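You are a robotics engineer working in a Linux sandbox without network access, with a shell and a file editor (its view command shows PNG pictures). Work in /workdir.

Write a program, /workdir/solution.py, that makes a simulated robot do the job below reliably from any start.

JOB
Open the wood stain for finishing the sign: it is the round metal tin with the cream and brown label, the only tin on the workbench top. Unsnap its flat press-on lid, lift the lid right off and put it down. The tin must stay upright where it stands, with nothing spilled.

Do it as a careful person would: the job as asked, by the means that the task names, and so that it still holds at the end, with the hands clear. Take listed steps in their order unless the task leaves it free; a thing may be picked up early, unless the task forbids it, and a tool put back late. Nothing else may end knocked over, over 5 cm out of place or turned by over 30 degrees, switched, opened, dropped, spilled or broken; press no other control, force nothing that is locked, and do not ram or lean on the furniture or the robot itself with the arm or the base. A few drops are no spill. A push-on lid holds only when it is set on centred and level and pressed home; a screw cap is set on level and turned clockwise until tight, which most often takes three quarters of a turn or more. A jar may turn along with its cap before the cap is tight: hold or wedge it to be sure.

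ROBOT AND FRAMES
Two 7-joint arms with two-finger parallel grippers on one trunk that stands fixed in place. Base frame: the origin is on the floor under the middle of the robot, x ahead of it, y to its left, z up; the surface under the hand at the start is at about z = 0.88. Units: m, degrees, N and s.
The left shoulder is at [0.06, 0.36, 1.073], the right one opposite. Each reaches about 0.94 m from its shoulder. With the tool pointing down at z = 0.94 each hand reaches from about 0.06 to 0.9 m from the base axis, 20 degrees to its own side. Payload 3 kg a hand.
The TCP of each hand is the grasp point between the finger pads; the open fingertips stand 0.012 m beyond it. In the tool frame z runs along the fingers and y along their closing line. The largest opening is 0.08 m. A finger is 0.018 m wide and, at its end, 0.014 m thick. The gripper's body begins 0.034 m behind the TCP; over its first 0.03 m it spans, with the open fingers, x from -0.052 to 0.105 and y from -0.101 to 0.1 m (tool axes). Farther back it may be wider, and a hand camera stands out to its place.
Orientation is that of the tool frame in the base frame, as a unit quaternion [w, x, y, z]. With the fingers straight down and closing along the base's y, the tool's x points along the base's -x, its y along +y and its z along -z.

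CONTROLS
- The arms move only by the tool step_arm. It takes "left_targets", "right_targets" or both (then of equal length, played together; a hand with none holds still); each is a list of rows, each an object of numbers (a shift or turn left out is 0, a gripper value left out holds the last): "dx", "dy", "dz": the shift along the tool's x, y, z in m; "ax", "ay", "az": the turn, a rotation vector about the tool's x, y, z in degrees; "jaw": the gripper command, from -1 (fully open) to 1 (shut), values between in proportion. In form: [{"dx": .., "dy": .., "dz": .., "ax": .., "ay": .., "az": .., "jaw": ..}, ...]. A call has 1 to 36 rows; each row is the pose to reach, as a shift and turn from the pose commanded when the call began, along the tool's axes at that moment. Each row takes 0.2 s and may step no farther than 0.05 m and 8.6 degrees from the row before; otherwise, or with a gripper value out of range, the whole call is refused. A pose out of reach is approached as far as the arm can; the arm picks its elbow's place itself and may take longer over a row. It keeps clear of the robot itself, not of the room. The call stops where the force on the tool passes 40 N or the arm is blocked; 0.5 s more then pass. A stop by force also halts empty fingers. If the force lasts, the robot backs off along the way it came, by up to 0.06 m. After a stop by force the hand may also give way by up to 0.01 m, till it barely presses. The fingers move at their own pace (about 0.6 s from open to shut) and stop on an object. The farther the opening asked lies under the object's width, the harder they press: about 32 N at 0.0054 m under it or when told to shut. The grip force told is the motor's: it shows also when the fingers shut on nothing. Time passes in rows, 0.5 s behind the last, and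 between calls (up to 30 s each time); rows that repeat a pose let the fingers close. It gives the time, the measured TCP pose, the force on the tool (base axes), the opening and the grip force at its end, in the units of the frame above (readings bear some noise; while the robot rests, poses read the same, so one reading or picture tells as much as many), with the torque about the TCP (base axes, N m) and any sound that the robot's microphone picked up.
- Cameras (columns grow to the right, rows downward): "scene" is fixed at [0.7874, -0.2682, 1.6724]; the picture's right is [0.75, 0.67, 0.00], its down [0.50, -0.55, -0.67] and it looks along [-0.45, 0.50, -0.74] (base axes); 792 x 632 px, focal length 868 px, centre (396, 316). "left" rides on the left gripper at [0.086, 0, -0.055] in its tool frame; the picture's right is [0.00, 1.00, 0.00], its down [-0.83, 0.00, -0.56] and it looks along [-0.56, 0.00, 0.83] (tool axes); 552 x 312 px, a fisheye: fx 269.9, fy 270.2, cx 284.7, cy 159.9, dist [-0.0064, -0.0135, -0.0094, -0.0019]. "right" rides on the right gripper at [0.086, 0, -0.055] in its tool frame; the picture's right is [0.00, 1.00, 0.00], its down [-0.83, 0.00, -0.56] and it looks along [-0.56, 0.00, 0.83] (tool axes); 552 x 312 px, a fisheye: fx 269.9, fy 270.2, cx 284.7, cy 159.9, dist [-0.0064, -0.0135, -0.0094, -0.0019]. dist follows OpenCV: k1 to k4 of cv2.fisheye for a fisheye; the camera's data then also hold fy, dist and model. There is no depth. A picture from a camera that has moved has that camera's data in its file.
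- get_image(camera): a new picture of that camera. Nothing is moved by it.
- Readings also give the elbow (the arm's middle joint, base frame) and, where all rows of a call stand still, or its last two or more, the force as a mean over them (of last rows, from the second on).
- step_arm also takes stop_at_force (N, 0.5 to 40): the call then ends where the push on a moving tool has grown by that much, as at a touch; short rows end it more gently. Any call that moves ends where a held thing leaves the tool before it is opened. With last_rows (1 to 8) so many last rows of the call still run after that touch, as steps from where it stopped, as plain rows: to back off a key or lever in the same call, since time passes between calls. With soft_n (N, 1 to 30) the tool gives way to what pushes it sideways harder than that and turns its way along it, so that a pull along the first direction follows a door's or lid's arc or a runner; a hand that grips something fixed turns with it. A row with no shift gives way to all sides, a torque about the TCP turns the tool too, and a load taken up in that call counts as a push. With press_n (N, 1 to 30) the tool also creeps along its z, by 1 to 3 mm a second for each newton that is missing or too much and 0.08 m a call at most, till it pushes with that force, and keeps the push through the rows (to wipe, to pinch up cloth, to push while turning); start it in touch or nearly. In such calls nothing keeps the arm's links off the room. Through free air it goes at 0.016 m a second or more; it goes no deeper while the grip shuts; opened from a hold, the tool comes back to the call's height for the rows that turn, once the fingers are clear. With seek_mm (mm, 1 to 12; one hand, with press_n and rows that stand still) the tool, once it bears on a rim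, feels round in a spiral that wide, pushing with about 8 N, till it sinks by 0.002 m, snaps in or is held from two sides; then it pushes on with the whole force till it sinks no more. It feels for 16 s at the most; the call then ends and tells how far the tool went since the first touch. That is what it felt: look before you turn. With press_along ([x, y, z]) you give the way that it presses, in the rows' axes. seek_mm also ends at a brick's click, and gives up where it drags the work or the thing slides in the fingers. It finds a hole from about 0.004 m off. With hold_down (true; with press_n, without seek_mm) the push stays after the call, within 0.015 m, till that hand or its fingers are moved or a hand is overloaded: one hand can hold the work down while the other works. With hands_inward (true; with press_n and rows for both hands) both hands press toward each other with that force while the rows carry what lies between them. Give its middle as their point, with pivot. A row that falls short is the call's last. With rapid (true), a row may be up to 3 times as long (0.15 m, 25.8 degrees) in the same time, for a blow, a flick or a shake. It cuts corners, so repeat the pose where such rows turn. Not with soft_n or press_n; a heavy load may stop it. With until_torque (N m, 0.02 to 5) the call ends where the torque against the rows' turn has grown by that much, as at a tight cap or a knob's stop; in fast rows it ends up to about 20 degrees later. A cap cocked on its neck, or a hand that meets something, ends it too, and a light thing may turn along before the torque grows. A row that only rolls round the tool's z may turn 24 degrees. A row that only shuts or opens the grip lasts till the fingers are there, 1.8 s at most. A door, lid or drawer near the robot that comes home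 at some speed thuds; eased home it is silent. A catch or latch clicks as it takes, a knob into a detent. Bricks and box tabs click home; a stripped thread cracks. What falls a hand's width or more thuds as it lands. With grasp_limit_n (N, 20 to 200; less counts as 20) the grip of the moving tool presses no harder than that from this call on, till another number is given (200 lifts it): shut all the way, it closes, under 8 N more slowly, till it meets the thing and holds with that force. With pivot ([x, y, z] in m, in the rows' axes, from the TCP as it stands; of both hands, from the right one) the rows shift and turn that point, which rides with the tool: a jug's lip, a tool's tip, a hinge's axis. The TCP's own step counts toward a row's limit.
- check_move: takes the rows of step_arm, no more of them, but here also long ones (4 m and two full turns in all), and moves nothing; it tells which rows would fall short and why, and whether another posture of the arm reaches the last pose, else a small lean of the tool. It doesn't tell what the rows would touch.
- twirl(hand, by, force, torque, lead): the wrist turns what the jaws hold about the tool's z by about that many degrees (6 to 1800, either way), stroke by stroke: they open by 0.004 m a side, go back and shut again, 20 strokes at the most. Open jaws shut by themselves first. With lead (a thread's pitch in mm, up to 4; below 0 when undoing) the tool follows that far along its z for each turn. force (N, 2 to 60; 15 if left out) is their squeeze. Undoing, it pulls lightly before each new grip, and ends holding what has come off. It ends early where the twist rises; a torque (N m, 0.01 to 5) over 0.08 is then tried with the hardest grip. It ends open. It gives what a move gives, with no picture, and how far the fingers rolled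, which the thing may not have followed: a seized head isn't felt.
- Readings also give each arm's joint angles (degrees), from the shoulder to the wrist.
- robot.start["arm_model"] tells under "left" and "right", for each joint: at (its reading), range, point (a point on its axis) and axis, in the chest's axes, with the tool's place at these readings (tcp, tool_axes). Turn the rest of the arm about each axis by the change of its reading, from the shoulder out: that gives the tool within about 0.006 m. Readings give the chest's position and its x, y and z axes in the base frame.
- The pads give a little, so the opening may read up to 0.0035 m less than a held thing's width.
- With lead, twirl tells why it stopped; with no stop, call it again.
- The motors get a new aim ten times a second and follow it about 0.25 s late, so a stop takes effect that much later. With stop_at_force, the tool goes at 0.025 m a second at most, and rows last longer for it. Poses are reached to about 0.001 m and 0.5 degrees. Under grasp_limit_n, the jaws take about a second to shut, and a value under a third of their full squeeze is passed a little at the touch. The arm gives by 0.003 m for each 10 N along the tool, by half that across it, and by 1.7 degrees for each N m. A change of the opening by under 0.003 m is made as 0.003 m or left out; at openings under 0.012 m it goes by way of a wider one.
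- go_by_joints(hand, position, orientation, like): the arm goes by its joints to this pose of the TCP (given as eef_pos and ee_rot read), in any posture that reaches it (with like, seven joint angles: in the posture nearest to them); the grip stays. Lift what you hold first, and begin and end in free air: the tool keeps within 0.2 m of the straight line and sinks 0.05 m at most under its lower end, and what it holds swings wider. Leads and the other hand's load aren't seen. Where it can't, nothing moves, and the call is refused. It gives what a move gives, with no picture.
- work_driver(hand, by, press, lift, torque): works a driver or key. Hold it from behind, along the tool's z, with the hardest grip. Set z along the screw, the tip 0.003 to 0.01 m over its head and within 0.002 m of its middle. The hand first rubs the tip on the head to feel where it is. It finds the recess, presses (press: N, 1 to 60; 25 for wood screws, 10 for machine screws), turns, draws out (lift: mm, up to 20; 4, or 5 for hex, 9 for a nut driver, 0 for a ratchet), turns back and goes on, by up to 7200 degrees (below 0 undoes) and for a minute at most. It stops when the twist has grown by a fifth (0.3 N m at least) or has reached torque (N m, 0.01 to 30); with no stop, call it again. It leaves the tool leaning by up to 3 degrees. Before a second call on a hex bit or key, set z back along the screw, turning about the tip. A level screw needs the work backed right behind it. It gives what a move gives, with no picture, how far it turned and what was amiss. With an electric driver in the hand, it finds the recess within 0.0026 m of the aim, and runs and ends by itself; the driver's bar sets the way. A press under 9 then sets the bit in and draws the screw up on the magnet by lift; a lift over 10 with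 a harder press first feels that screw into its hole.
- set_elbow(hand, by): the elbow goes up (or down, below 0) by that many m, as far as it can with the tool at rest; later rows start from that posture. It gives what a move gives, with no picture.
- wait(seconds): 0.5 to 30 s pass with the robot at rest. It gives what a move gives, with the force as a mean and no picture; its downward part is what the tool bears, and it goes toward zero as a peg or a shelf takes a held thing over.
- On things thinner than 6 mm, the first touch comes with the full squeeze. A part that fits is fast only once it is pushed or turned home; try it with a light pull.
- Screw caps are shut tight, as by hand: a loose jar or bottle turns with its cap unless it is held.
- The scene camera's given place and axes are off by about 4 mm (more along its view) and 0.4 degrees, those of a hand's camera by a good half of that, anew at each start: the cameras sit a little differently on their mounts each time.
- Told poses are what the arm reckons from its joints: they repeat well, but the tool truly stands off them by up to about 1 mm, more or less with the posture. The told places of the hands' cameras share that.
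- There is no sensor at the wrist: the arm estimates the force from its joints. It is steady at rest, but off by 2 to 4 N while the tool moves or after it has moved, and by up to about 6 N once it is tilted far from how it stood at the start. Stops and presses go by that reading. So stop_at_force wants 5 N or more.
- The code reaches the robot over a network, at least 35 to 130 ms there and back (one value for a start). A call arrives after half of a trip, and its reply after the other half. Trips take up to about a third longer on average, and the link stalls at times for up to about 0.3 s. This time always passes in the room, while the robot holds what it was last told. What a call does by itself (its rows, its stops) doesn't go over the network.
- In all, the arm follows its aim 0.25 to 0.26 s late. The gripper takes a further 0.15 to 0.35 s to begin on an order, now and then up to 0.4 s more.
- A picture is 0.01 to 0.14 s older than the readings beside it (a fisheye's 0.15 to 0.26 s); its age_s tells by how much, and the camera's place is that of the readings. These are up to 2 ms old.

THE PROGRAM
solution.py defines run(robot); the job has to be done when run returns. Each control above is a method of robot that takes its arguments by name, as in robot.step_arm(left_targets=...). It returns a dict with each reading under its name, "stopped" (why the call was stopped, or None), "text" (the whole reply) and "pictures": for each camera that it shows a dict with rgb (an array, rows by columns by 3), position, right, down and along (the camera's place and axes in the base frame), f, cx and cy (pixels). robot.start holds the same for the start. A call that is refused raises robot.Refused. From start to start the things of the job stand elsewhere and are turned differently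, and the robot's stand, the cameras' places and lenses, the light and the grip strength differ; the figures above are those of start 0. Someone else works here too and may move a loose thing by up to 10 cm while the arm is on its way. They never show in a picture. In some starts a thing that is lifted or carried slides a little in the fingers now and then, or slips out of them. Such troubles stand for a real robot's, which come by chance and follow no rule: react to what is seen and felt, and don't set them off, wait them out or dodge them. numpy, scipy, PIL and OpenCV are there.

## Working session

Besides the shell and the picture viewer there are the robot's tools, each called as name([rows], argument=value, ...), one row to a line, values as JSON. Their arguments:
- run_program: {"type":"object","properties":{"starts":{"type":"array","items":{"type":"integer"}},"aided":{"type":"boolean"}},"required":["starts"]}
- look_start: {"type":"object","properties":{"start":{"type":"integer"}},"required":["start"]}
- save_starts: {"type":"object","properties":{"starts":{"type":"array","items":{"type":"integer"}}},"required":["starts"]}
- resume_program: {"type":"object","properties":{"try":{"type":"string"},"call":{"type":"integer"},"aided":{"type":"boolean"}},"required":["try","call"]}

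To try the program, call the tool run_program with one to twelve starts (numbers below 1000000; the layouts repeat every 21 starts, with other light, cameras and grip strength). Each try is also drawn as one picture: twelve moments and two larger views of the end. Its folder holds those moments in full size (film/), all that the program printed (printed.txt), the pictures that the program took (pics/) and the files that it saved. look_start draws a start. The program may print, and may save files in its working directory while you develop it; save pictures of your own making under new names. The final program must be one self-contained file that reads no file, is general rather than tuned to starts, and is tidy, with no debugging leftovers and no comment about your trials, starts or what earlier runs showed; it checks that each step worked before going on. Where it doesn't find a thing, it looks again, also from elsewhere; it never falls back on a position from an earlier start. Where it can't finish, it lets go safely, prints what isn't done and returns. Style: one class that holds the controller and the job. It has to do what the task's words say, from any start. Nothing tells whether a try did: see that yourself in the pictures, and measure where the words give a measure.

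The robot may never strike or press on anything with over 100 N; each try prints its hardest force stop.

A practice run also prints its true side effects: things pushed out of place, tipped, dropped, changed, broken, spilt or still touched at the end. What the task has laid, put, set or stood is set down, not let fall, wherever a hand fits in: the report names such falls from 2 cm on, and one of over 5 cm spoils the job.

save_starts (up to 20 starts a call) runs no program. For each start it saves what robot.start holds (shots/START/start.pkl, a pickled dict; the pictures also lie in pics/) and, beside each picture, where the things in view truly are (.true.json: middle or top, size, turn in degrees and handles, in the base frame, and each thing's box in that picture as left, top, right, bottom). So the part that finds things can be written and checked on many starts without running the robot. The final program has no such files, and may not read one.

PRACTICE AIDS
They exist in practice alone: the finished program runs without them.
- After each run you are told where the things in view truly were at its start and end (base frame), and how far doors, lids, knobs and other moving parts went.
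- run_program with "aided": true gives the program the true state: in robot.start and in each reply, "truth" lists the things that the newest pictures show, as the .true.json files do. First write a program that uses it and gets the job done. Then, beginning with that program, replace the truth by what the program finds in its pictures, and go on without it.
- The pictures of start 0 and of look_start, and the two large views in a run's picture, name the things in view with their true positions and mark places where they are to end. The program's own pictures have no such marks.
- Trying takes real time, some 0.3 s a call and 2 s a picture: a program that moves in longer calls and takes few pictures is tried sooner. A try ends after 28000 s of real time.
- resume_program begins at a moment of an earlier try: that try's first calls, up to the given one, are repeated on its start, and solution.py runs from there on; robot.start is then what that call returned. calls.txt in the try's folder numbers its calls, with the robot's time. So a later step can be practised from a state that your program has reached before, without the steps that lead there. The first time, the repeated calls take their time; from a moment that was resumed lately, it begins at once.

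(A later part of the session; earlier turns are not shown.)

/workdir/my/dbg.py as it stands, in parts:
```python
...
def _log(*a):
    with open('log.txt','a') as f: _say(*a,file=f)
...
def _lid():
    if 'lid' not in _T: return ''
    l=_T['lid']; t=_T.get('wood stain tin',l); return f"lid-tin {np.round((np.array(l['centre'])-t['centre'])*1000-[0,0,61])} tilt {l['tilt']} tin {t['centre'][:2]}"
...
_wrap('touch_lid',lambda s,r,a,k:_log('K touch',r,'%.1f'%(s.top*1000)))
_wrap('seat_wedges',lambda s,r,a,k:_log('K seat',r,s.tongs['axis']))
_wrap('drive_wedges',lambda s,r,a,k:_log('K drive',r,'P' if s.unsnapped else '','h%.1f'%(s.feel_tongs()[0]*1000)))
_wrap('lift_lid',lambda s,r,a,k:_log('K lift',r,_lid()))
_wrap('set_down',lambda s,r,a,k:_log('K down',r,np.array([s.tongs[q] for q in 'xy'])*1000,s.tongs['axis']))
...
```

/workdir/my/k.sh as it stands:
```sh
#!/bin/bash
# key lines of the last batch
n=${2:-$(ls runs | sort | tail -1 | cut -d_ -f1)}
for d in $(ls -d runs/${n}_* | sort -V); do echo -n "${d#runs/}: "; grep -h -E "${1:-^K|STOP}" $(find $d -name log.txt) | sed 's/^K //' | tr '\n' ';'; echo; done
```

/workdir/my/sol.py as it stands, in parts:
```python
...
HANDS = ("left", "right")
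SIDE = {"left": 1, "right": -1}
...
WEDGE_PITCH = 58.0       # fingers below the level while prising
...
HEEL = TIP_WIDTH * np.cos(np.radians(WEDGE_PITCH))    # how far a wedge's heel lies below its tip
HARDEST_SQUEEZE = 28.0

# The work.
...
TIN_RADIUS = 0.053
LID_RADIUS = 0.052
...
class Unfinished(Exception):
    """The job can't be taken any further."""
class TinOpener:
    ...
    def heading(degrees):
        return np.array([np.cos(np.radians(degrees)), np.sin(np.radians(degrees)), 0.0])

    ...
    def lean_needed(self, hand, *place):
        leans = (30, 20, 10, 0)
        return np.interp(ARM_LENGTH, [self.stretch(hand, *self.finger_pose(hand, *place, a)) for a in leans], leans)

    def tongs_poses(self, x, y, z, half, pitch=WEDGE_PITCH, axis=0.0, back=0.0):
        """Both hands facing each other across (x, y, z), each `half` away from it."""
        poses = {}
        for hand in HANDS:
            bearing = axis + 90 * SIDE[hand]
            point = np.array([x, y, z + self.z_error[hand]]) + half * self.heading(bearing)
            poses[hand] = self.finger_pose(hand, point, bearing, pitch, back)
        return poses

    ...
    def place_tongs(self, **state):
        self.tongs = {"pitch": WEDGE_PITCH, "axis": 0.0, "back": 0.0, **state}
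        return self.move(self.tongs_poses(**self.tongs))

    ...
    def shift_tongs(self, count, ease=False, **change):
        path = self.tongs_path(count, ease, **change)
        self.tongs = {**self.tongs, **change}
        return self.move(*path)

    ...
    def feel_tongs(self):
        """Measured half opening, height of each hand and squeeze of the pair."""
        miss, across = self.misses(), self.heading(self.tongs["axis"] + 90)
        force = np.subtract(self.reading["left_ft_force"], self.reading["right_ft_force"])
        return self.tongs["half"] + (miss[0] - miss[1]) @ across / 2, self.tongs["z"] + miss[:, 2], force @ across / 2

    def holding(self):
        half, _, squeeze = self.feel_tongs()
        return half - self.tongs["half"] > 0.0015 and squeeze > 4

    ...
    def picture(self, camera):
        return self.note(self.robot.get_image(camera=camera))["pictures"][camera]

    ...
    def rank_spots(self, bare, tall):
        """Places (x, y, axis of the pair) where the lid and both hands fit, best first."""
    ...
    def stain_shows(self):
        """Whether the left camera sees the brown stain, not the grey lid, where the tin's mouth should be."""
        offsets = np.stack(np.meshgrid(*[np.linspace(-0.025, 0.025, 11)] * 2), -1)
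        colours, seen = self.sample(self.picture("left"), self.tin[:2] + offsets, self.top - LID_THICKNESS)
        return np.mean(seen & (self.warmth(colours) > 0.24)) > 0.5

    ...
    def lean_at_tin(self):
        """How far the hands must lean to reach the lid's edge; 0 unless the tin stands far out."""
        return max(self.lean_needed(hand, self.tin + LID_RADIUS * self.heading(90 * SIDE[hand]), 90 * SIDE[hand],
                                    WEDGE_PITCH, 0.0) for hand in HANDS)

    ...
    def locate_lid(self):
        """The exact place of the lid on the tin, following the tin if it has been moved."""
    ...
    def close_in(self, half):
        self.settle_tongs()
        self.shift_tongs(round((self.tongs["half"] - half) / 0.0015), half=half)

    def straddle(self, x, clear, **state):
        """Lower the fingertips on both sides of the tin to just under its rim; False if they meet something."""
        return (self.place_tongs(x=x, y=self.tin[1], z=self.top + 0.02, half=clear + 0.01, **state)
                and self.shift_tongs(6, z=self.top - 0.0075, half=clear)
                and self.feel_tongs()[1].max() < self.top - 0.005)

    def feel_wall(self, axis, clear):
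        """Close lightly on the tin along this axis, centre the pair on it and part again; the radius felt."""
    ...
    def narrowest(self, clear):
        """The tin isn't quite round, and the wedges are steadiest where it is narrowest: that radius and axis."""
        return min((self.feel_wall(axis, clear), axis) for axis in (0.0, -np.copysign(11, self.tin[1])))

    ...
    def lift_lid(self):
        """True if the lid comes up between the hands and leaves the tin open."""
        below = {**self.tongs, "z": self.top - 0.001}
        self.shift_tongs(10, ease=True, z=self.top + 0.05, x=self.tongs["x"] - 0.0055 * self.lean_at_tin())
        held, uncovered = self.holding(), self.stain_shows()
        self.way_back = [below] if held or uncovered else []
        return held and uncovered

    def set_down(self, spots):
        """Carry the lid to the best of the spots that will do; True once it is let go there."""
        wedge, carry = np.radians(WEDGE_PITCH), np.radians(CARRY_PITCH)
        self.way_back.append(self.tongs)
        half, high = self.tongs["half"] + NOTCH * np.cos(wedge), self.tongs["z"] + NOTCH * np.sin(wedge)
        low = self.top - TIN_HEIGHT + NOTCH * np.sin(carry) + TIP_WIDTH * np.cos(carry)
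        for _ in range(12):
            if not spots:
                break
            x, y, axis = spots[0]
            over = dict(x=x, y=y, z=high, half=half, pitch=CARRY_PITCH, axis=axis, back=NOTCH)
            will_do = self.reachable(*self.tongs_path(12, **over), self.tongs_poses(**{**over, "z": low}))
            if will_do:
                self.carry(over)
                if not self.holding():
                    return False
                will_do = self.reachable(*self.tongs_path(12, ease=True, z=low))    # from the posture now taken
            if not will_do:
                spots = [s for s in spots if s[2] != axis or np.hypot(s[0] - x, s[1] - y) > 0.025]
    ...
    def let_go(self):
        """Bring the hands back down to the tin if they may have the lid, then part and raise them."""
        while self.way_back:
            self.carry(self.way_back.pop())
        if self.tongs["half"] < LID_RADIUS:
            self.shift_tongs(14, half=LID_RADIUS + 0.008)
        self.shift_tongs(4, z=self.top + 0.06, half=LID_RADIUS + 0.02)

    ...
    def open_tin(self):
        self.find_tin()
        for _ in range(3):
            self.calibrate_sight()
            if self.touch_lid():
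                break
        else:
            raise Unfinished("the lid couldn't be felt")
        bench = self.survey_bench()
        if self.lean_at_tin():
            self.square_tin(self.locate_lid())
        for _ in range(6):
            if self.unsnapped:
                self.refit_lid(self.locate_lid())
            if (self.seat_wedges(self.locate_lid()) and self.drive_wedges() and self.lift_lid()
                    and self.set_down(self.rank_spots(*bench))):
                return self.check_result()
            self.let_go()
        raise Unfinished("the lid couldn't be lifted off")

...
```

```bash
cd /workdir && my/k.sh "^K|STOP|^W" | sed -e 's/ tin \[[^]]*\]//g' -e 's/K //g' | cut -c1-520; for s in 143 185 206; do echo == $s; awk '/K seat/{n++} n==1' runs/047_start$s/log.txt | head -16 | cut -c1-100; done
```

```text
047_start143: cal [0.  0.2] lean9;touch True 1001.5;loc [ 0.  -0.5] ;W r0=53.0;W r-11=52.7;loc [-0.8 -0. ] ;W r0=52.4;seat True 0.0;drive True P h42.0;lift False lid-tin [  0. -11.   0.] tilt 0;loc [-0.1  1.3] lid-tin [  0. -11.   0.] tilt 0;W r0=52.8;loc [ 0.  -0.4] ;W r0=52.5;seat True 0.0;drive True P h43.7;lift False lid-tin [-7.  7.  0.] tilt 0;loc [-0.4  0.9] lid-tin [-7.  7.  0.] tilt 0;W r0=52.4;loc [-0.2  0.4] lid-tin [-8.  1.  0.] tilt 0;W r0=52.5;seat True 0.0;drive True P h45.6;lift True lid-tin [-44.  
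047_start164: cal [1.2 0.9] lean10;touch True 1002.2;loc [0.7 0. ] ;W r0=53.1;W r-11=52.6;loc [1.4 2.6] ;W r0=52.5;seat True 0.0;drive False  h51.0;loc [0.3 1. ] ;W r0=52.4;seat True 0.0;STOP stopped in row 1 (left hand): the force on the tool passed its limit at 58 N (th;drive True P h37.0;lift False lid-tin [-47.   0.  74.] tilt 15;loc [0.9 1.8] lid-tin [-8. 21.  0.] tilt 0;loc [0.1 1.9] lid-tin [-7. 21.  0.] tilt 0;seat False 0.0;loc [0.5 1.4] lid-tin [-7. 21.  0.] tilt 0;loc [0.8 1.5] lid-tin [-8. 21.  0.] tilt
047_start185: cal [ 1.5 -0.1] lean10;touch True 1001.8;loc [ 2.2 -2.7] ;W r0=52.6;W r-11=52.3;loc [2.1 0.7] ;W r0=52.0;seat True 0.0;STOP stopped in row 4 (left hand): the force on the tool passed its limit at 155 N (t;drive True P h39.8;lift False lid-tin [-1. 10.  0.] tilt 0;loc [1.2 0.9] lid-tin [-1. 10.  0.] tilt 0;W r0=52.0;loc [2.5 0.5] ;W r0=52.2;seat True 0.0;drive True P h47.3;lift True lid-tin [-37.  -1.  62.] tilt 6;down True [ 570. -200.] 0;Done: the tin stands open and its lid lies on the bench.;
047_start206: cal [0.7 0.5] lean10;touch True 1001.9;loc [0.4 0.4] ;W r0=52.7;W r-11=52.2;loc [0.6 0.9] ;W r0=52.2;seat True 0.0;drive True P h42.4;lift False lid-tin [-3. -7. 14.] tilt 90;Not done: the lid isn't seen on the tin, and it hasn't been set down;
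047_start227: cal [ 1.  -0.5] lean10;touch True 1001.8;loc [0.9 1.3] ;W r0=52.9;W r-11=52.4;loc [0.6 0.5] ;W r0=52.5;seat True 0.0;drive False  h50.6;loc [0.7 0.8] ;W r0=52.4;seat True 0.0;drive True P h37.3;lift False lid-tin [ 1. -4. 12.] tilt 67;Not done: the lid isn't seen on the tin, and it hasn't been set down;
047_start248: cal [ 0.  -0.2] lean9;touch True 1002.1;loc [ 0.4 -0.2] ;W r0=52.7;W r-11=52.4;loc [ 0.3 -1. ] ;W r0=52.2;seat True 0.0;drive True P h45.3;lift True lid-tin [-47.  -1.  65.] tilt 4;down True [ 555. -210.] -30;Done: the tin stands open and its lid lies on the bench.;
== 143
K seat True 0.0
  cmd h46.0 z-6.7 a0 | h51.8 z[-3.8 -3.7] H9 
  cmd h44.0 z-6.7 a0 | h51.4 z[-3.6 -3.7] H12 
  cmd h42.0 z-6.7 a0 | h51.3 z[-3.6 -3.6] H15 
  cmd h40.0 z-6.7 a0 | h51.4 z[-4.1 -3.6] H18 
  cmd h38.0 z-6.7 a0 | h51.4 z[-4.  -3.3] H21 
  cmd h36.0 z-6.7 a0 | h51.1 z[-4.  -3.3] H25 
  cmd h34.0 z-6.7 a0 | h51.0 z[-3.8 -3.7] H27 
  cmd h32.0 z-6.7 a0 | h51.0 z[-3.7 -3.7] H31 
  cmd h32.0 z-6.7 a5 | h51.2 z[-4.  -2.7] H30 
   txt heard: pop
  cmd h32.0 z-6.7 a-5 | h42.4 z[0.6 1.5] H17 P
  cmd h38.0 z-2.0 a-5 | h42.0 z[1.5 2. ] H6 P
K drive True P h42.0
  cmd h38.0 z50.0 a-5 | h38.2 z[50.1 50.2] H-0 P
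K lift False lid-tin [  0. -11.   0.] tilt 0 tin [0.858, 0.01]
== 185
K seat True 0.0
  cmd h46.0 z-7.0 a0 | h51.2 z[-3.7 -3.8] H9 
  cmd h44.0 z-7.0 a0 | h51.1 z[-3.7 -3.8] H12 
  cmd h42.0 z-7.0 a0 | h51.1 z[-3.7 -3.8] H15 
  cmd h40.0 z-7.0 a0 | h51.0 z[-3.6 -3.7] H17 
  cmd h38.0 z-7.0 a0 | h50.8 z[-3.5 -3.4] H21 
  cmd h36.0 z-7.0 a0 | h50.8 z[-3.2 -3.4] H23 
  cmd h34.0 z-7.0 a0 | h50.8 z[-3.7 -3.3] H25 
  cmd h32.0 z-7.0 a0 | h50.7 z[-3.2 -3.3] H29 
  cmd h32.0 z-7.0 a5 | h50.7 z[-3.6 -2.7] H31 
  cmd h32.0 z-7.0 a-5 | h50.7 z[-2.6 -3.7] H29 
  cmd h32.0 z-7.0 a5 | h50.0 z[-3.3 -2.6] H30 
  cmd h32.0 z-7.0 a0 | h49.8 z[-3.6 -2.9] H28 
STOP stopped in row 4 (left hand): the force on the tool passed its limit at 155 N (t
   txt heard: pop
  cmd h38.0 z-2.0 a0 | h39.8 z[8.1 8.9] H2 P
== 206
K seat True 0.0
  cmd h46.0 z-6.9 a0 | h51.4 z[-4.1 -3.8] H10 
  cmd h44.0 z-6.9 a0 | h51.3 z[-3.9 -3.9] H12 
  cmd h42.0 z-6.9 a0 | h51.4 z[-3.8 -3.6] H14 
  cmd h40.0 z-6.9 a0 | h51.4 z[-3.6 -3.6] H17 
  cmd h38.0 z-6.9 a0 | h51.1 z[-3.8 -3.7] H21 
  cmd h36.0 z-6.9 a0 | h51.1 z[-3.6 -3.5] H24 
  cmd h34.0 z-6.9 a0 | h51.0 z[-3.9 -3. ] H27 
  cmd h32.0 z-6.9 a0 | h50.9 z[-3.8 -3. ] H29 
  cmd h32.0 z-6.9 a5 | h50.8 z[-3.7 -3. ] H30 
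  cmd h32.0 z-6.9 a-5 | h51.0 z[-2.7 -3.9] H31 
  cmd h32.0 z-6.9 a5 | h50.6 z[-4.  -2.5] H30 
  cmd h32.0 z-6.9 a0 | h50.1 z[-3.5 -2.8] H30 
   txt heard: pop
  cmd h38.0 z-2.0 a0 | h42.4 z[0.6 1.4] H6 P
K drive True P h42.4
```

```bash
cd /workdir && cp my/sol_v7.py my/sol.py && cat > my/g4.py <<'E'


# ---- experiment: one clean wedge, other hand as anvil
def seat_wedges(s, lid):
    top=s.top; clear=TIN_RADIUS+0.007
    if not s.straddle(lid[0], clear): return False
    ax=12.0
    for _ in range(1): s.feel_wall(ax, clear)
    _log('K leans',[round(float(s.lean_needed(h,s.tin+LID_RADIUS*s.heading(ax+90*SIDE[h]),ax+90*SIDE[h],WEDGE_PITCH,0.0))) for h in HANDS])
    s.z_error['right']-=0.004
    s.shift_tongs(4, z=top-0.003)
    s.close_in(LID_RADIUS-0.0025)
    s.shift_tongs(2, z=top-0.005)
    s.shift_tongs(2, z=top-0.0047, half=LID_RADIUS-0.005)
    return True
def drive_wedges(s):
    z=s.top-0.004
    for overlap in np.arange(0.006,0.027,0.002):
        went=s.shift_tongs(1,z=z,half=LID_RADIUS-overlap)
        if not went or s.unsnapped or s.feel_tongs()[2]>31: break
    _log('K H%.0f o%.0f'%(s.feel_tongs()[2],overlap*1000),s.unsnapped)
    axis=s.tongs['axis']
    for twist in (4,-4,0):
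        if went and not s.unsnapped: went=s.shift_tongs(4,axis=axis+twist)
    s.shift_tongs(3,z=s.top-0.002,half=LID_RADIUS-0.014)
    s.picture('left'); _log('K after',s.unsnapped,'h%.1f'%(s.feel_tongs()[0]*1000),_lid())
    s.z_error['right']+=0.004
    s.shift_tongs(3)
    if not s.unsnapped: s.let_go(); raise Unfinished('x')
    r=s.lift_lid(); s.let_go(); raise Unfinished('y')
TinOpener.seat_wedges=seat_wedges; TinOpener.drive_wedges=drive_wedges
E
cat my/sol.py my/dbg.py my/g4.py > solution.py
```

```text
(no output)
```

run_program(starts=[206,248,143], aided=true)

```text
start 206: the program ran to its end; ended at 56 s after 37 calls; force stops 0; side effects: none; picture: runs/048_start206/film.png
truly, at the start (base frame, m): wood stain tin middle [0.866, 0.011, 0.938], turned -45.0 degrees; index card middle [0.559, -0.332, 0.881], turned -131.0 degrees; pencil middle [0.686, -0.12, 0.884], turned -123.0 degrees; lid middle [0.866, 0.011, 0.999], turned -45.0 degrees; rubber stamp middle [0.658, -0.431, 0.919], turned -135.0 degrees; steel parts dish middle [0.439, -0.495, 0.901], turned -45.0 degrees; paint brush middle [0.803, -0.152, 0.888], turned -140.0 degrees
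truly, at the end (base frame, m): wood stain tin middle [0.863, 0.014, 0.938], turned -50.0 degrees; lid middle [0.856, 0.002, 0.999], turned -55.0 degrees; paint brush middle [0.803, -0.152, 0.888], turned -140.0 degrees; stirring rod middle [0.859, -0.208, 0.883], turned -130.0 degrees; pencil middle [0.686, -0.12, 0.884], turned -123.0 degrees; double-sided sign middle [1.032, 0.13, 0.886], turned -133.0 degrees; paper cup middle [0.923, -0.357, 0.936], turned -45.0 degrees; glue bottle middle [1.202, -0.183, 0.967], turned -135.0 degrees; index card middle [0.559, -0.332, 0.881], turned -131.0 degrees; rubber stamp middle [0.658, -0.431, 0.919], turned -135.0 degrees
truly, parts that move: kitchen scale tare button slides from 0 (shut) to 2 (open) mm: -0 at the start, -0 to -0 on the way, -0 at the end
Not done: y

start 248: the program ran to its end; ended at 62 s after 38 calls; force stops 0; side effects: none; picture: runs/048_start248/film.png
truly, at the start (base frame, m): wood stain tin middle [0.866, 0.011, 0.938], turned -45.0 degrees; index card middle [0.559, -0.332, 0.881], turned -131.0 degrees; rubber stamp middle [0.658, -0.431, 0.919], turned -135.0 degrees; pencil middle [0.686, -0.12, 0.884], turned -123.0 degrees; paint brush middle [0.803, -0.152, 0.888], turned -140.0 degrees; stirring rod middle [0.859, -0.208, 0.883], turned -130.0 degrees; lid middle [0.866, 0.011, 0.999], turned -45.0 degrees; steel parts dish middle [0.439, -0.495, 0.901], turned -45.0 degrees; paper cup middle [0.923, -0.357, 0.936], turned -45.0 degrees; right workbench drawer middle [0.663, -0.28, 0.759], slid to 0.0 (shut 0.0, open 0.385); funnel middle [0.856, -0.53, 0.942], turned -45.0 degrees
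truly, at the end (base frame, m): wood stain tin middle [0.87, 0.013, 0.938], turned -43.0 degrees; lid middle [0.866, 0.011, 0.999], turned -45.0 degrees; paint brush middle [0.803, -0.152, 0.888], turned -140.0 degrees; stirring rod middle [0.859, -0.208, 0.883], turned -130.0 degrees; double-sided sign middle [1.032, 0.13, 0.886], turned -133.0 degrees; pencil middle [0.686, -0.12, 0.884], turned -123.0 degrees; paper cup middle [0.923, -0.357, 0.936], turned -45.0 degrees; glue bottle middle [1.202, -0.183, 0.967], turned -135.0 degrees; right workbench drawer middle [0.663, -0.28, 0.759], slid to 0.0 (shut 0.0, open 0.385); rubber stamp middle [0.658, -0.431, 0.919], turned -135.0 degrees
truly, parts that move: right workbench drawer slides from 0 (shut) to 385 (open) mm: 0 at the start, 0 to 0 on the way, 0 at the end; kitchen scale tare button slides from 0 (shut) to 2 (open) mm: -0 at the start, -0 to -0 on the way, -0 at the end
Not done: y

start 143: the program ran to its end; ended at 58 s after 38 calls; force stops 0; side effects: none; picture: runs/048_start143/film.png
truly, at the start (base frame, m): wood stain tin middle [0.866, 0.011, 0.938], turned -45.0 degrees; index card middle [0.559, -0.332, 0.881], turned -131.0 degrees; pencil middle [0.686, -0.12, 0.884], turned -123.0 degrees; rubber stamp middle [0.658, -0.431, 0.919], turned -135.0 degrees; steel parts dish middle [0.439, -0.495, 0.901], turned -45.0 degrees; lid middle [0.866, 0.011, 0.999], turned -45.0 degrees; paint brush middle [0.803, -0.152, 0.888], turned -140.0 degrees
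truly, at the end (base frame, m): wood stain tin middle [0.864, 0.015, 0.938], turned -51.0 degrees; lid middle [0.865, 0.007, 0.999], turned -45.0 degrees; paint brush middle [0.803, -0.152, 0.888], turned -140.0 degrees; stirring rod middle [0.859, -0.208, 0.883], turned -130.0 degrees; double-sided sign middle [1.032, 0.13, 0.886], turned -133.0 degrees; pencil middle [0.686, -0.12, 0.884], turned -123.0 degrees; paper cup middle [0.923, -0.357, 0.936], turned -45.0 degrees; glue bottle middle [1.202, -0.183, 0.967], turned -135.0 degrees; right workbench drawer middle [0.663, -0.28, 0.759], slid to 0.0 (shut 0.0, open 0.385); rubber stamp middle [0.658, -0.431, 0.919], turned -135.0 degrees
truly, parts that move: kitchen scale tare button slides from 0 (shut) to 2 (open) mm: -0 at the start, -0 to -0 on the way, -0 at the end; right workbench drawer slides from 0 (shut) to 385 (open) mm: 0 at the start, 0 to 0 on the way, 0 at the end
Not done: y
```

```bash
cd /workdir && for s in 206 248 143; do echo == $s; awk '/K leans/{n++} n==1' runs/048_start$s/log.txt | grep -v "h60\.0\|h72" | cut -c1-100; done
```

```text
== 206
K leans [0, 19]
  cmd h49.5 z-3.0 a12 | h52.2 z[-2.8 -2.6] H4 
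  cmd h49.5 z-5.0 a12 | h52.1 z[-4.2 -2.6] H4 
  cmd h47.0 z-4.7 a12 | h51.9 z[-4.2 -2.6] H8 
  cmd h46.0 z-4.0 a12 | h51.8 z[-4.1 -3.1] H10 
   txt heard: pop
  cmd h44.0 z-4.0 a12 | h49.4 z[-1.4 -3.6] H8 P
K H8 o8 True
  cmd h38.0 z-2.0 a12 | h47.2 z[ 1.3 -2. ] H14 P
K after True h47.2 lid-tin [-2. -4.  1.] tilt 4 tin [0.869, 0.013]
  cmd h38.0 z-2.0 a12 | h46.0 z[ 2.4 -2.3] H13 P
  cmd h38.0 z50.0 a12 | h38.0 z[50.2 50. ] H-1 P
K lift False lid-tin [ -7. -12.   0.] tilt 0 tin [0.863, 0.014]
K Not done: y
== 248
K leans [0, 19]
  cmd h49.5 z-3.0 a12 | h52.0 z[-3.7 -2.5] H6 
  cmd h49.5 z-5.0 a12 | h51.9 z[-4.1 -2.5] H6 
  cmd h47.0 z-4.7 a12 | h51.7 z[-3.9 -2.5] H10 
  cmd h46.0 z-4.0 a12 | h51.6 z[-3.8 -2.5] H11 
   txt heard: pop
  cmd h44.0 z-4.0 a12 | h48.7 z[-0.2 -2.4] H10 P
K H10 o8 True
  cmd h38.0 z-2.0 a12 | h46.2 z[2.7 0.1] H15 P
K after True h46.2 lid-tin [-1. -3. 11.] tilt 7 tin [0.869, 0.013]
  cmd h38.0 z-2.0 a12 | h44.2 z[ 3.4 -0.1] H20 P
  cmd h38.0 z50.0 a12 | h43.9 z[50.2 51.3] H11 P
K lift True lid-tin [-51.  -1.  68.] tilt 13 tin [0.869, 0.013]
  cmd h38.0 z-1.0 a12 | h42.4 z[2.9 1. ] H9 P
K Not done: y
== 143
K leans [0, 19]
  cmd h49.5 z-3.0 a12 | h52.3 z[-2.8 -2.6] H7 
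  cmd h49.5 z-5.0 a12 | h52.1 z[-4.3 -2.7] H7 
  cmd h47.0 z-4.7 a12 | h51.9 z[-4.3 -2.7] H10 
  cmd h46.0 z-4.0 a12 | h51.9 z[-4.2 -2.7] H11 
   txt heard: pop
  cmd h44.0 z-4.0 a12 | h49.1 z[-0.7 -2.8] H8 P
K H8 o8 True
  cmd h38.0 z-2.0 a12 | h47.0 z[ 1.7 -1.4] H16 P
K after True h47.0 lid-tin [ 0. -6. 10.] tilt 2 tin [0.866, 0.014]
  cmd h38.0 z-2.0 a12 | h46.8 z[ 1.8 -4.1] H16 P
  cmd h38.0 z50.0 a12 | h46.4 z[49.1 50.1] H16 P
K lift True lid-tin [-49.  -5.  63.] tilt 3 tin [0.863, 0.014]
  cmd h38.0 z-1.0 a12 | h45.3 z[ 2.3 -0. ] H12 P
K Not done: y
```

```bash
cd /workdir && python3 - <<'E'
s=open('my/sol_v7.py').read()
def rep(a,b):
    global s
    assert s.count(a)==1,(s.count(a),a)
    s=s.replace(a,b)
rep('''    def tongs_poses(self, x, y, z, half, pitch=WEDGE_PITCH, axis=0.0, back=0.0):
        """Both hands facing each other across (x, y, z), each `half` away from it."""
''','''    def tongs_poses(self, x, y, z, half, pitch, axis, back, aside, skew):
        """Both hands facing each other across (x, y, z), each `half` away from it. `axis` turns the pair,
        `aside` shifts it to its left, and `skew` raises the left hand and lowers the right one."""
''')
rep('''            point = np.array([x, y, z + self.z_error[hand]]) + half * self.heading(bearing)
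''','''            point = np.array([x, y, z + SIDE[hand] * skew + self.z_error[hand]])
            point += (half + SIDE[hand] * aside) * self.heading(bearing)
''')
rep('''{"pitch": WEDGE_PITCH, "axis": 0.0, "back": 0.0, **state}''','''{"pitch": WEDGE_PITCH, "axis": 0.0, "back": 0.0, "aside": 0.0, "skew": 0.0, **state}''')
rep('''        return self.tongs["half"] + (miss[0] - miss[1]) @ across / 2, self.tongs["z"] + miss[:, 2], force @ across / 2
''','''        heights = self.tongs["z"] + self.tongs["skew"] * np.array([1, -1]) + miss[:, 2]
        return self.tongs["half"] + (miss[0] - miss[1]) @ across / 2, heights, force @ across / 2
''')
a=s.index('    def seat_wedges'); b=s.index('    def set_down')
s=s[:a]+'''    def set_heights(self, count, hand, wedge, prop, **change):
        """Shift the pair so that the wedging hand and the propping one stand so high over the shut lid."""
        return self.shift_tongs(count, z=self.top + (wedge + prop) / 2, skew=SIDE[hand] * (wedge - prop) / 2, **change)

    def wedge_axes(self, hand):
        """Axes of the pair along which this hand reaches the lid's edge without leaning."""
        if not self.lean_at_tin():
            return 0.0, -np.copysign(11, self.tin[1])
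        for axis in SIDE[hand] * np.arange(3.0, 40.0, 3.0):
            bearing = axis + 90 * SIDE[hand]
            if not self.lean_needed(hand, self.tin + LID_RADIUS * self.heading(bearing), bearing, WEDGE_PITCH, 0.0):
                break
        return axis,

    def seat_wedge(self, lid, hand):
        """Set this hand's fingertips into the seam under the lid and prop the tin's wall with the other's."""
        clear = TIN_RADIUS + 0.007 + abs(lid[1] - self.tin[1])
        if not self.straddle(lid[0], clear):
            return False
        # The tin isn't quite round, and the fingers are steadiest where it is narrowest.
        radius, axis = min((self.feel_wall(axis, clear), axis) for axis in self.wedge_axes(hand))
        if abs(radius - TIN_RADIUS) > 0.004:
            return False
        self.set_heights(4, hand, -0.003, PROP, axis=axis)
        self.close_in(LID_RADIUS - 0.0025)
        self.set_heights(2, hand, -0.005, PROP)
        self.set_heights(2, hand, -0.0047, PROP, half=LID_RADIUS - 0.005)
        return self.feel_tongs()[1].max() < self.top - 0.002 or self.wedged()

    def wedged(self):
        return self.unsnapped or self.feel_tongs()[0] < LID_RADIUS - 0.003

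    def drive_wedge(self, hand):
        """Squeeze, and if need be work the wedge to and fro, till the lid gives."""
        went, axis = True, self.tongs["axis"]
        for overlap in np.arange(0.006, 0.025, 0.002):
            if went and not self.wedged() and self.feel_tongs()[2] < HARDEST_SQUEEZE:
                went = self.set_heights(1, hand, -0.004, PROP, half=LID_RADIUS - overlap)
        for twist in (5, -5, 5, 0):
            if went and not self.wedged():
                went = self.shift_tongs(4, axis=axis + twist)
        return self.wedged()

    def clamp_lid(self, hand):
        """Follow through over the rim, pushing the lid up onto the propping fingers; True if it is felt between them."""
        self.set_heights(8, hand, 0.006, PROP, half=LID_RADIUS - 0.014, aside=-0.009 * SIDE[hand])
        return self.holding()

    def lift_lid(self):
        """True if the lid comes up between the hands and leaves the tin open."""
        below = {**self.tongs, "z": self.top - 0.001, "aside": 0.0, "skew": 0.0}
        self.shift_tongs(10, ease=True, z=self.top + 0.05, aside=0.0, skew=0.0,
                         x=self.tongs["x"] - 0.007 * self.lean_at_tin())
        held, uncovered = self.holding(), self.stain_shows()
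        self.way_back = [below] if held or uncovered else []
        return held and uncovered

'''+s[b:]
rep("HARDEST_SQUEEZE = 28.0\n","PROP = -0.0065           # where fingertips prop the tin's wall, from the top of the lid\nHARDEST_SQUEEZE = 28.0\n")
rep("over = dict(x=x,","over = dict(self.tongs, x=x,")
rep('''        for _ in range(6):
            if self.unsnapped:''','''        for hand in 3 * (HANDS if self.tin[1] > 0 else HANDS[::-1]):
            if self.unsnapped:''')
rep('''            if (self.seat_wedges(self.locate_lid()) and self.drive_wedges() and self.lift_lid()
                    and self.set_down(self.rank_spots(*bench))):''','''            if (self.seat_wedge(self.locate_lid(), hand) and self.drive_wedge(hand) and self.clamp_lid(hand)
                    and self.lift_lid() and self.set_down(self.rank_spots(*bench))):''')
open('my/sol.py','w').write(s)
d=open('my/dbg.py').read()
d=d.replace("'seat_wedges'","'seat_wedge'").replace("'drive_wedges'","'drive_wedge'").replace("'h%.1f'%(s.feel_tongs()[0]*1000)))\n","'o%.0f'%(52-s.tongs['half']*1000)))\n_wrap('clamp_lid',lambda s,r,a,k:_log('K clamp',r,'h%.1f H%.0f'%(s.feel_tongs()[0]*1000,s.feel_tongs()[2])))\n")
open('my/dbg.py','w').write(d)
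E
cat my/sol.py my/dbg.py > solution.py; python3 -c "import ast;ast.parse(open('/workdir/solution.py').read())"
```

```text
(no output)
```

run_program(starts=[143,164,185,206,227,248], aided=true)

```text
start 143: the program ran to its end; ended at 273 s after 170 calls; force stops 0; side effects: none; picture: runs/049_start143/film.png
truly, at the start (base frame, m): wood stain tin middle [0.866, 0.011, 0.938], turned -45.0 degrees; index card middle [0.559, -0.332, 0.881], turned -131.0 degrees; pencil middle [0.686, -0.12, 0.884], turned -123.0 degrees; rubber stamp middle [0.658, -0.431, 0.919], turned -135.0 degrees; steel parts dish middle [0.439, -0.495, 0.901], turned -45.0 degrees; lid middle [0.866, 0.011, 0.999], turned -45.0 degrees; paint brush middle [0.803, -0.152, 0.888], turned -140.0 degrees
truly, at the end (base frame, m): wood stain tin middle [0.874, 0.019, 0.938], turned -51.0 degrees; lid middle [0.908, 0.014, 0.999], turned -59.0 degrees; double-sided sign middle [1.032, 0.13, 0.886], turned -133.0 degrees; paint brush middle [0.803, -0.152, 0.888], turned -140.0 degrees; stirring rod middle [0.859, -0.208, 0.883], turned -130.0 degrees; pencil middle [0.686, -0.12, 0.884], turned -123.0 degrees; paper cup middle [0.923, -0.357, 0.936], turned -45.0 degrees; glue bottle middle [1.202, -0.183, 0.967], turned -135.0 degrees; index card middle [0.559, -0.332, 0.881], turned -131.0 degrees; oil can middle [1.351, -0.035, 0.973], turned -125.0 degrees
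truly, parts that move: kitchen scale tare button slides from 0 (shut) to 2 (open) mm: -0 at the start, -0 to -0 on the way, -0 at the end
Not done: the lid couldn't be lifted off

start 164: the program ran to its end; ended at 222 s after 137 calls; force stops 0; side effects: none; picture: runs/049_start164/film.png
truly, at the start (base frame, m): wood stain tin middle [0.866, 0.011, 0.938], turned -45.0 degrees; index card middle [0.559, -0.332, 0.881], turned -131.0 degrees; rubber stamp middle [0.658, -0.431, 0.919], turned -135.0 degrees; pencil middle [0.686, -0.12, 0.884], turned -123.0 degrees; steel parts dish middle [0.439, -0.495, 0.901], turned -45.0 degrees; paint brush middle [0.803, -0.152, 0.888], turned -140.0 degrees; lid middle [0.866, 0.011, 0.999], turned -45.0 degrees; right workbench drawer middle [0.663, -0.28, 0.759], slid to 0.0 (shut 0.0, open 0.385); stirring rod middle [0.859, -0.208, 0.883], turned -130.0 degrees
truly, at the end (base frame, m): wood stain tin middle [0.872, 0.019, 0.938], turned -48.0 degrees; lid middle [0.898, 0.018, 0.999], turned -56.0 degrees; double-sided sign middle [1.032, 0.13, 0.886], turned -133.0 degrees; paint brush middle [0.803, -0.152, 0.888], turned -140.0 degrees; stirring rod middle [0.859, -0.208, 0.883], turned -130.0 degrees; pencil middle [0.686, -0.12, 0.884], turned -123.0 degrees; paper cup middle [0.923, -0.357, 0.936], turned -45.0 degrees; glue bottle middle [1.202, -0.183, 0.967], turned -135.0 degrees; index card middle [0.559, -0.332, 0.881], turned -131.0 degrees; rubber stamp middle [0.658, -0.431, 0.919], turned -135.0 degrees
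truly, parts that move: right workbench drawer slides from 0 (shut) to 385 (open) mm: 0 at the start, 0 to 0 on the way, 0 at the end; kitchen scale tare button slides from 0 (shut) to 2 (open) mm: -0 at the start, -0 to -0 on the way, -0 at the end
Not done: the lid couldn't be lifted off

start 185: the program ran to its end; ended at 201 s after 142 calls; force stops 0; side effects: stain tin was pushed out of place; picture: runs/049_start185/film.png
truly, at the start (base frame, m): wood stain tin middle [0.866, 0.011, 0.938], turned -45.0 degrees; index card middle [0.559, -0.332, 0.881], turned -131.0 degrees; pencil middle [0.686, -0.12, 0.884], turned -123.0 degrees
truly, at the end (base frame, m): wood stain tin middle [0.92, 0.011, 0.938], turned -42.0 degrees; lid middle [0.922, 0.01, 0.999], turned -47.0 degrees; double-sided sign middle [1.035, 0.132, 0.886], turned -133.0 degrees; paint brush middle [0.803, -0.152, 0.888], turned -140.0 degrees; stirring rod middle [0.859, -0.208, 0.883], turned -130.0 degrees; pencil middle [0.686, -0.12, 0.884], turned -123.0 degrees; paper cup middle [0.923, -0.357, 0.936], turned -45.0 degrees; glue bottle middle [1.202, -0.183, 0.967], turned -135.0 degrees; oil can middle [1.351, -0.035, 0.973], turned -125.0 degrees; index card middle [0.559, -0.332, 0.881], turned -131.0 degrees
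truly, parts that move: right workbench drawer slides from 0 (shut) to 385 (open) mm: 0 at the start, 0 to 0 on the way, 0 at the end; kitchen scale tare button slides from 0 (shut) to 2 (open) mm: -0 at the start, -0 to -0 on the way, -0 at the end
Not done: the lid couldn't be lifted off

start 206: the program ran to its end; ended at 205 s after 124 calls; force stops 0; side effects: none; picture: runs/049_start206/film.png
truly, at the start (base frame, m): wood stain tin middle [0.866, 0.011, 0.938], turned -45.0 degrees; index card middle [0.559, -0.332, 0.881], turned -131.0 degrees; pencil middle [0.686, -0.12, 0.884], turned -123.0 degrees; lid middle [0.866, 0.011, 0.999], turned -45.0 degrees; rubber stamp middle [0.658, -0.431, 0.919], turned -135.0 degrees; steel parts dish middle [0.439, -0.495, 0.901], turned -45.0 degrees; paint brush middle [0.803, -0.152, 0.888], turned -140.0 degrees
truly, at the end (base frame, m): wood stain tin middle [0.875, 0.015, 0.938], turned -52.0 degrees; paint brush middle [0.803, -0.152, 0.888], turned -140.0 degrees; stirring rod middle [0.859, -0.208, 0.883], turned -130.0 degrees; double-sided sign middle [1.032, 0.13, 0.886], turned -133.0 degrees; pencil middle [0.686, -0.12, 0.884], turned -123.0 degrees; paper cup middle [0.923, -0.357, 0.936], turned -45.0 degrees; glue bottle middle [1.202, -0.183, 0.967], turned -135.0 degrees; lid middle [0.575, -0.203, 0.882], turned -34.0 degrees
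truly, parts that move: kitchen scale tare button slides from 0 (shut) to 2 (open) mm: -0 at the start, -0 to -0 on the way, -0 at the end; right workbench drawer slides from 0 (shut) to 385 (open) mm: 0 at the start, 0 to 0 on the way, 0 at the end
Done: the tin stands open and its lid lies on the bench.

start 227: the program ran to its end; ended at 95 s after 55 calls; force stops 0; side effects: none; picture: runs/049_start227/film.png
truly, at the start (base frame, m): wood stain tin middle [0.866, 0.011, 0.938], turned -45.0 degrees; index card middle [0.559, -0.332, 0.881], turned -131.0 degrees; pencil middle [0.686, -0.12, 0.884], turned -123.0 degrees; rubber stamp middle [0.658, -0.431, 0.919], turned -135.0 degrees; paint brush middle [0.803, -0.152, 0.888], turned -140.0 degrees; steel parts dish middle [0.439, -0.495, 0.901], turned -45.0 degrees
truly, at the end (base frame, m): wood stain tin middle [0.867, 0.013, 0.938], turned -48.0 degrees; paint brush middle [0.803, -0.152, 0.888], turned -140.0 degrees; stirring rod middle [0.859, -0.208, 0.883], turned -130.0 degrees; double-sided sign middle [1.032, 0.13, 0.886], turned -133.0 degrees; pencil middle [0.686, -0.12, 0.884], turned -123.0 degrees; paper cup middle [0.923, -0.357, 0.936], turned -45.0 degrees; glue bottle middle [1.202, -0.183, 0.967], turned -135.0 degrees
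truly, parts that move: kitchen scale tare button slides from 0 (shut) to 2 (open) mm: -0 at the start, -0 to -0 on the way, -0 at the end; right workbench drawer slides from 0 (shut) to 385 (open) mm: 0 at the start, 0 to 0 on the way, 0 at the end
Done: the tin stands open and its lid lies on the bench.

start 248: the program ran to its end; ended at 82 s after 47 calls; force stops 0; side effects: none; picture: runs/049_start248/film.png
truly, at the start (base frame, m): wood stain tin middle [0.866, 0.011, 0.938], turned -45.0 degrees; index card middle [0.559, -0.332, 0.881], turned -131.0 degrees; rubber stamp middle [0.658, -0.431, 0.919], turned -135.0 degrees; pencil middle [0.686, -0.12, 0.884], turned -123.0 degrees; paint brush middle [0.803, -0.152, 0.888], turned -140.0 degrees; stirring rod middle [0.859, -0.208, 0.883], turned -130.0 degrees; lid middle [0.866, 0.011, 0.999], turned -45.0 degrees; steel parts dish middle [0.439, -0.495, 0.901], turned -45.0 degrees; paper cup middle [0.923, -0.357, 0.936], turned -45.0 degrees; right workbench drawer middle [0.663, -0.28, 0.759], slid to 0.0 (shut 0.0, open 0.385); funnel middle [0.856, -0.53, 0.942], turned -45.0 degrees
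truly, at the end (base frame, m): wood stain tin middle [0.869, 0.01, 0.938], turned -44.0 degrees; paint brush middle [0.803, -0.152, 0.888], turned -140.0 degrees; stirring rod middle [0.859, -0.208, 0.883], turned -130.0 degrees; double-sided sign middle [1.032, 0.13, 0.886], turned -133.0 degrees; pencil middle [0.686, -0.12, 0.884], turned -123.0 degrees; paper cup middle [0.923, -0.357, 0.936], turned -45.0 degrees; glue bottle middle [1.202, -0.183, 0.967], turned -135.0 degrees; lid middle [0.556, -0.212, 0.883], turned -86.0 degrees
truly, parts that move: right workbench drawer slides from 0 (shut) to 385 (open) mm: 0 at the start, 0 to 0 on the way, 0 at the end; kitchen scale tare button slides from 0 (shut) to 2 (open) mm: -0 at the start, -0 to -0 on the way, -0 at the end
Done: the tin stands open and its lid lies on the bench.
```

```bash
cd /workdir && my/k.sh "K (seat|drive|clamp|lift)|STOP" | sed -e 's/lid-tin//g' -e 's/True/T/g' -e 's/False/F/g' -e 's/  */ /g' | cut -c1-330; for s in 143 164 185 206; do echo == $s; awk '/K seat/{n++} n==1' runs/049_start$s/log.txt | grep -v "h60\.0\|h72" | head -12 | cut -c1-90; done
```

```text
049_start143: seat T 12.0;drive T P o8;clamp F h38.1 H0;seat T -15.0;drive T P o8;clamp F h38.0 H1;seat T 12.0;drive T P o5;clamp F h38.4 H1;seat T -15.0;drive T P o5;clamp F h38.7 H2;seat F 27.0;seat T -30.0;drive T P o5;clamp F h53.0 H1;
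049_start164: seat T 12.0;drive T P o10;clamp F h38.7 H1;seat T -15.0;drive T P o5;clamp F h39.7 H3;seat F 21.0;seat F -24.0;seat F 0.0;seat F -24.0;
049_start185: seat T 12.0;drive T P o8;clamp F h38.6 H3;seat T -15.0;drive T P o18;clamp F h38.0 H-0;seat F 21.0;seat T -21.0;drive T o8;clamp F h38.2 H1;seat T 36.0;drive F o6;seat T -39.0;drive F o6;
049_start206: seat T 12.0;drive T P o10;clamp F h38.0 H-0;seat F -15.0;seat T 12.0;drive T P o12;clamp F h37.8 H-0;seat T -15.0;drive T P o8;clamp T h43.7 H9;lift T [-75. -3. 64.] tilt 12 tin [0.875, 0.015];
049_start227: seat T 12.0;drive T P o12;clamp T h43.9 H10;lift T [-65. 2. 65.] tilt 7 tin [0.867, 0.013];
049_start248: seat T 12.0;drive T P o8;clamp T h43.5 H10;lift T [-62. 0. 66.] tilt 18 tin [0.869, 0.01];
== 143
K seat True 12.0
  cmd h46.0 z-5.2 a12 | h52.1 z[-4.  -6.6] H11 
   txt heard: pop
  cmd h44.0 z-5.2 a12 | h49.3 z[-0.8 -5.9] H10 P
K drive True P o8
  cmd h38.0 z-0.3 a12 | h38.1 z[ 6.1 -6.6] H0 P
K clamp False h38.1 H0
K loc [0.7 1.6] lid-tin [ -1. -10.   0.] tilt 0 tin [0.867, 0.018]
  cmd h61.7 z-7.5 a0 | h61.5 z[-7.4 -7.4] H0 P
  cmd h61.7 z-7.5 a0 | h61.5 z[-7.5 -7.8] H0 P
  cmd h61.7 z-7.5 a0 | h61.7 z[-7.5 -6.7] H0 P
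  cmd h49.5 z-7.5 a0 | h52.6 z[-6.9 -6.7] H7 P
== 164
K seat True 12.0
  cmd h46.0 z-5.2 a12 | h52.1 z[-3.9 -6.2] H9 
  cmd h44.0 z-5.2 a12 | h51.6 z[-3.8 -5.7] H13 
   txt heard: pop
  cmd h42.0 z-5.2 a12 | h48.1 z[ 0.3 -5.4] H9 P
K drive True P o10
  cmd h38.0 z-0.3 a12 | h38.7 z[ 5.8 -5.9] H1 P
K clamp False h38.7 H1
K loc [0.8 1.5] lid-tin [ 18. -12.   0.] tilt 0 tin [0.867, 0.015]
  cmd h79.9 z-7.5 a0 | h79.8 z[-7.2 -7.5] H-1 P
  cmd h79.9 z-7.5 a0 | h79.9 z[-7.3 -7.5] H-1 P
  cmd h79.9 z-7.5 a0 | h79.9 z[-7.9 -7.8] H-1 P
== 185
K seat True 12.0
  cmd h46.0 z-5.2 a12 | h51.6 z[-3.9 -6.6] H9 
   txt heard: pop
  cmd h44.0 z-5.2 a12 | h49.4 z[-1.7 -5.2] H8 P
K drive True P o8
  cmd h38.0 z-0.3 a12 | h38.6 z[ 7.7 -5.6] H3 P
K clamp False h38.6 H3
K loc [1.8 0.9] lid-tin [-3. 10.  0.] tilt 0 tin [0.868, 0.015]
  cmd h76.1 z-7.5 a0 | h76.8 z[-6.7 -7.8] H-1 P
  cmd h76.1 z-7.5 a0 | h76.5 z[-7.1 -7.6] H-1 P
  cmd h76.1 z-7.5 a0 | h75.8 z[-7.1 -7.7] H-1 P
  cmd h49.5 z-7.5 a0 | h52.2 z[-7.2 -7.2] H5 P
== 206
K seat True 12.0
  cmd h46.0 z-5.2 a12 | h51.5 z[-4.5 -5.9] H9 
  cmd h44.0 z-5.2 a12 | h51.6 z[-4.4 -5.9] H11 
   txt heard: pop
  cmd h42.0 z-5.2 a12 | h49.1 z[-1.4 -5.8] H11 P
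K drive True P o10
  cmd h38.0 z-0.3 a12 | h38.0 z[ 5.4 -6.9] H-0 P
K clamp False h38.0 H-0
K loc [-1.1  2.3] lid-tin [  2. -15.   0.] tilt 0 tin [0.866, 0.017]
  cmd h67.7 z-7.5 a0 | h67.8 z[-8.5 -7.6] H-1 P
  cmd h67.7 z-7.5 a0 | h67.8 z[-8.1 -7.7] H-1 P
  cmd h67.7 z-7.5 a0 | h67.5 z[-7.5 -7.5] H-1 P
```

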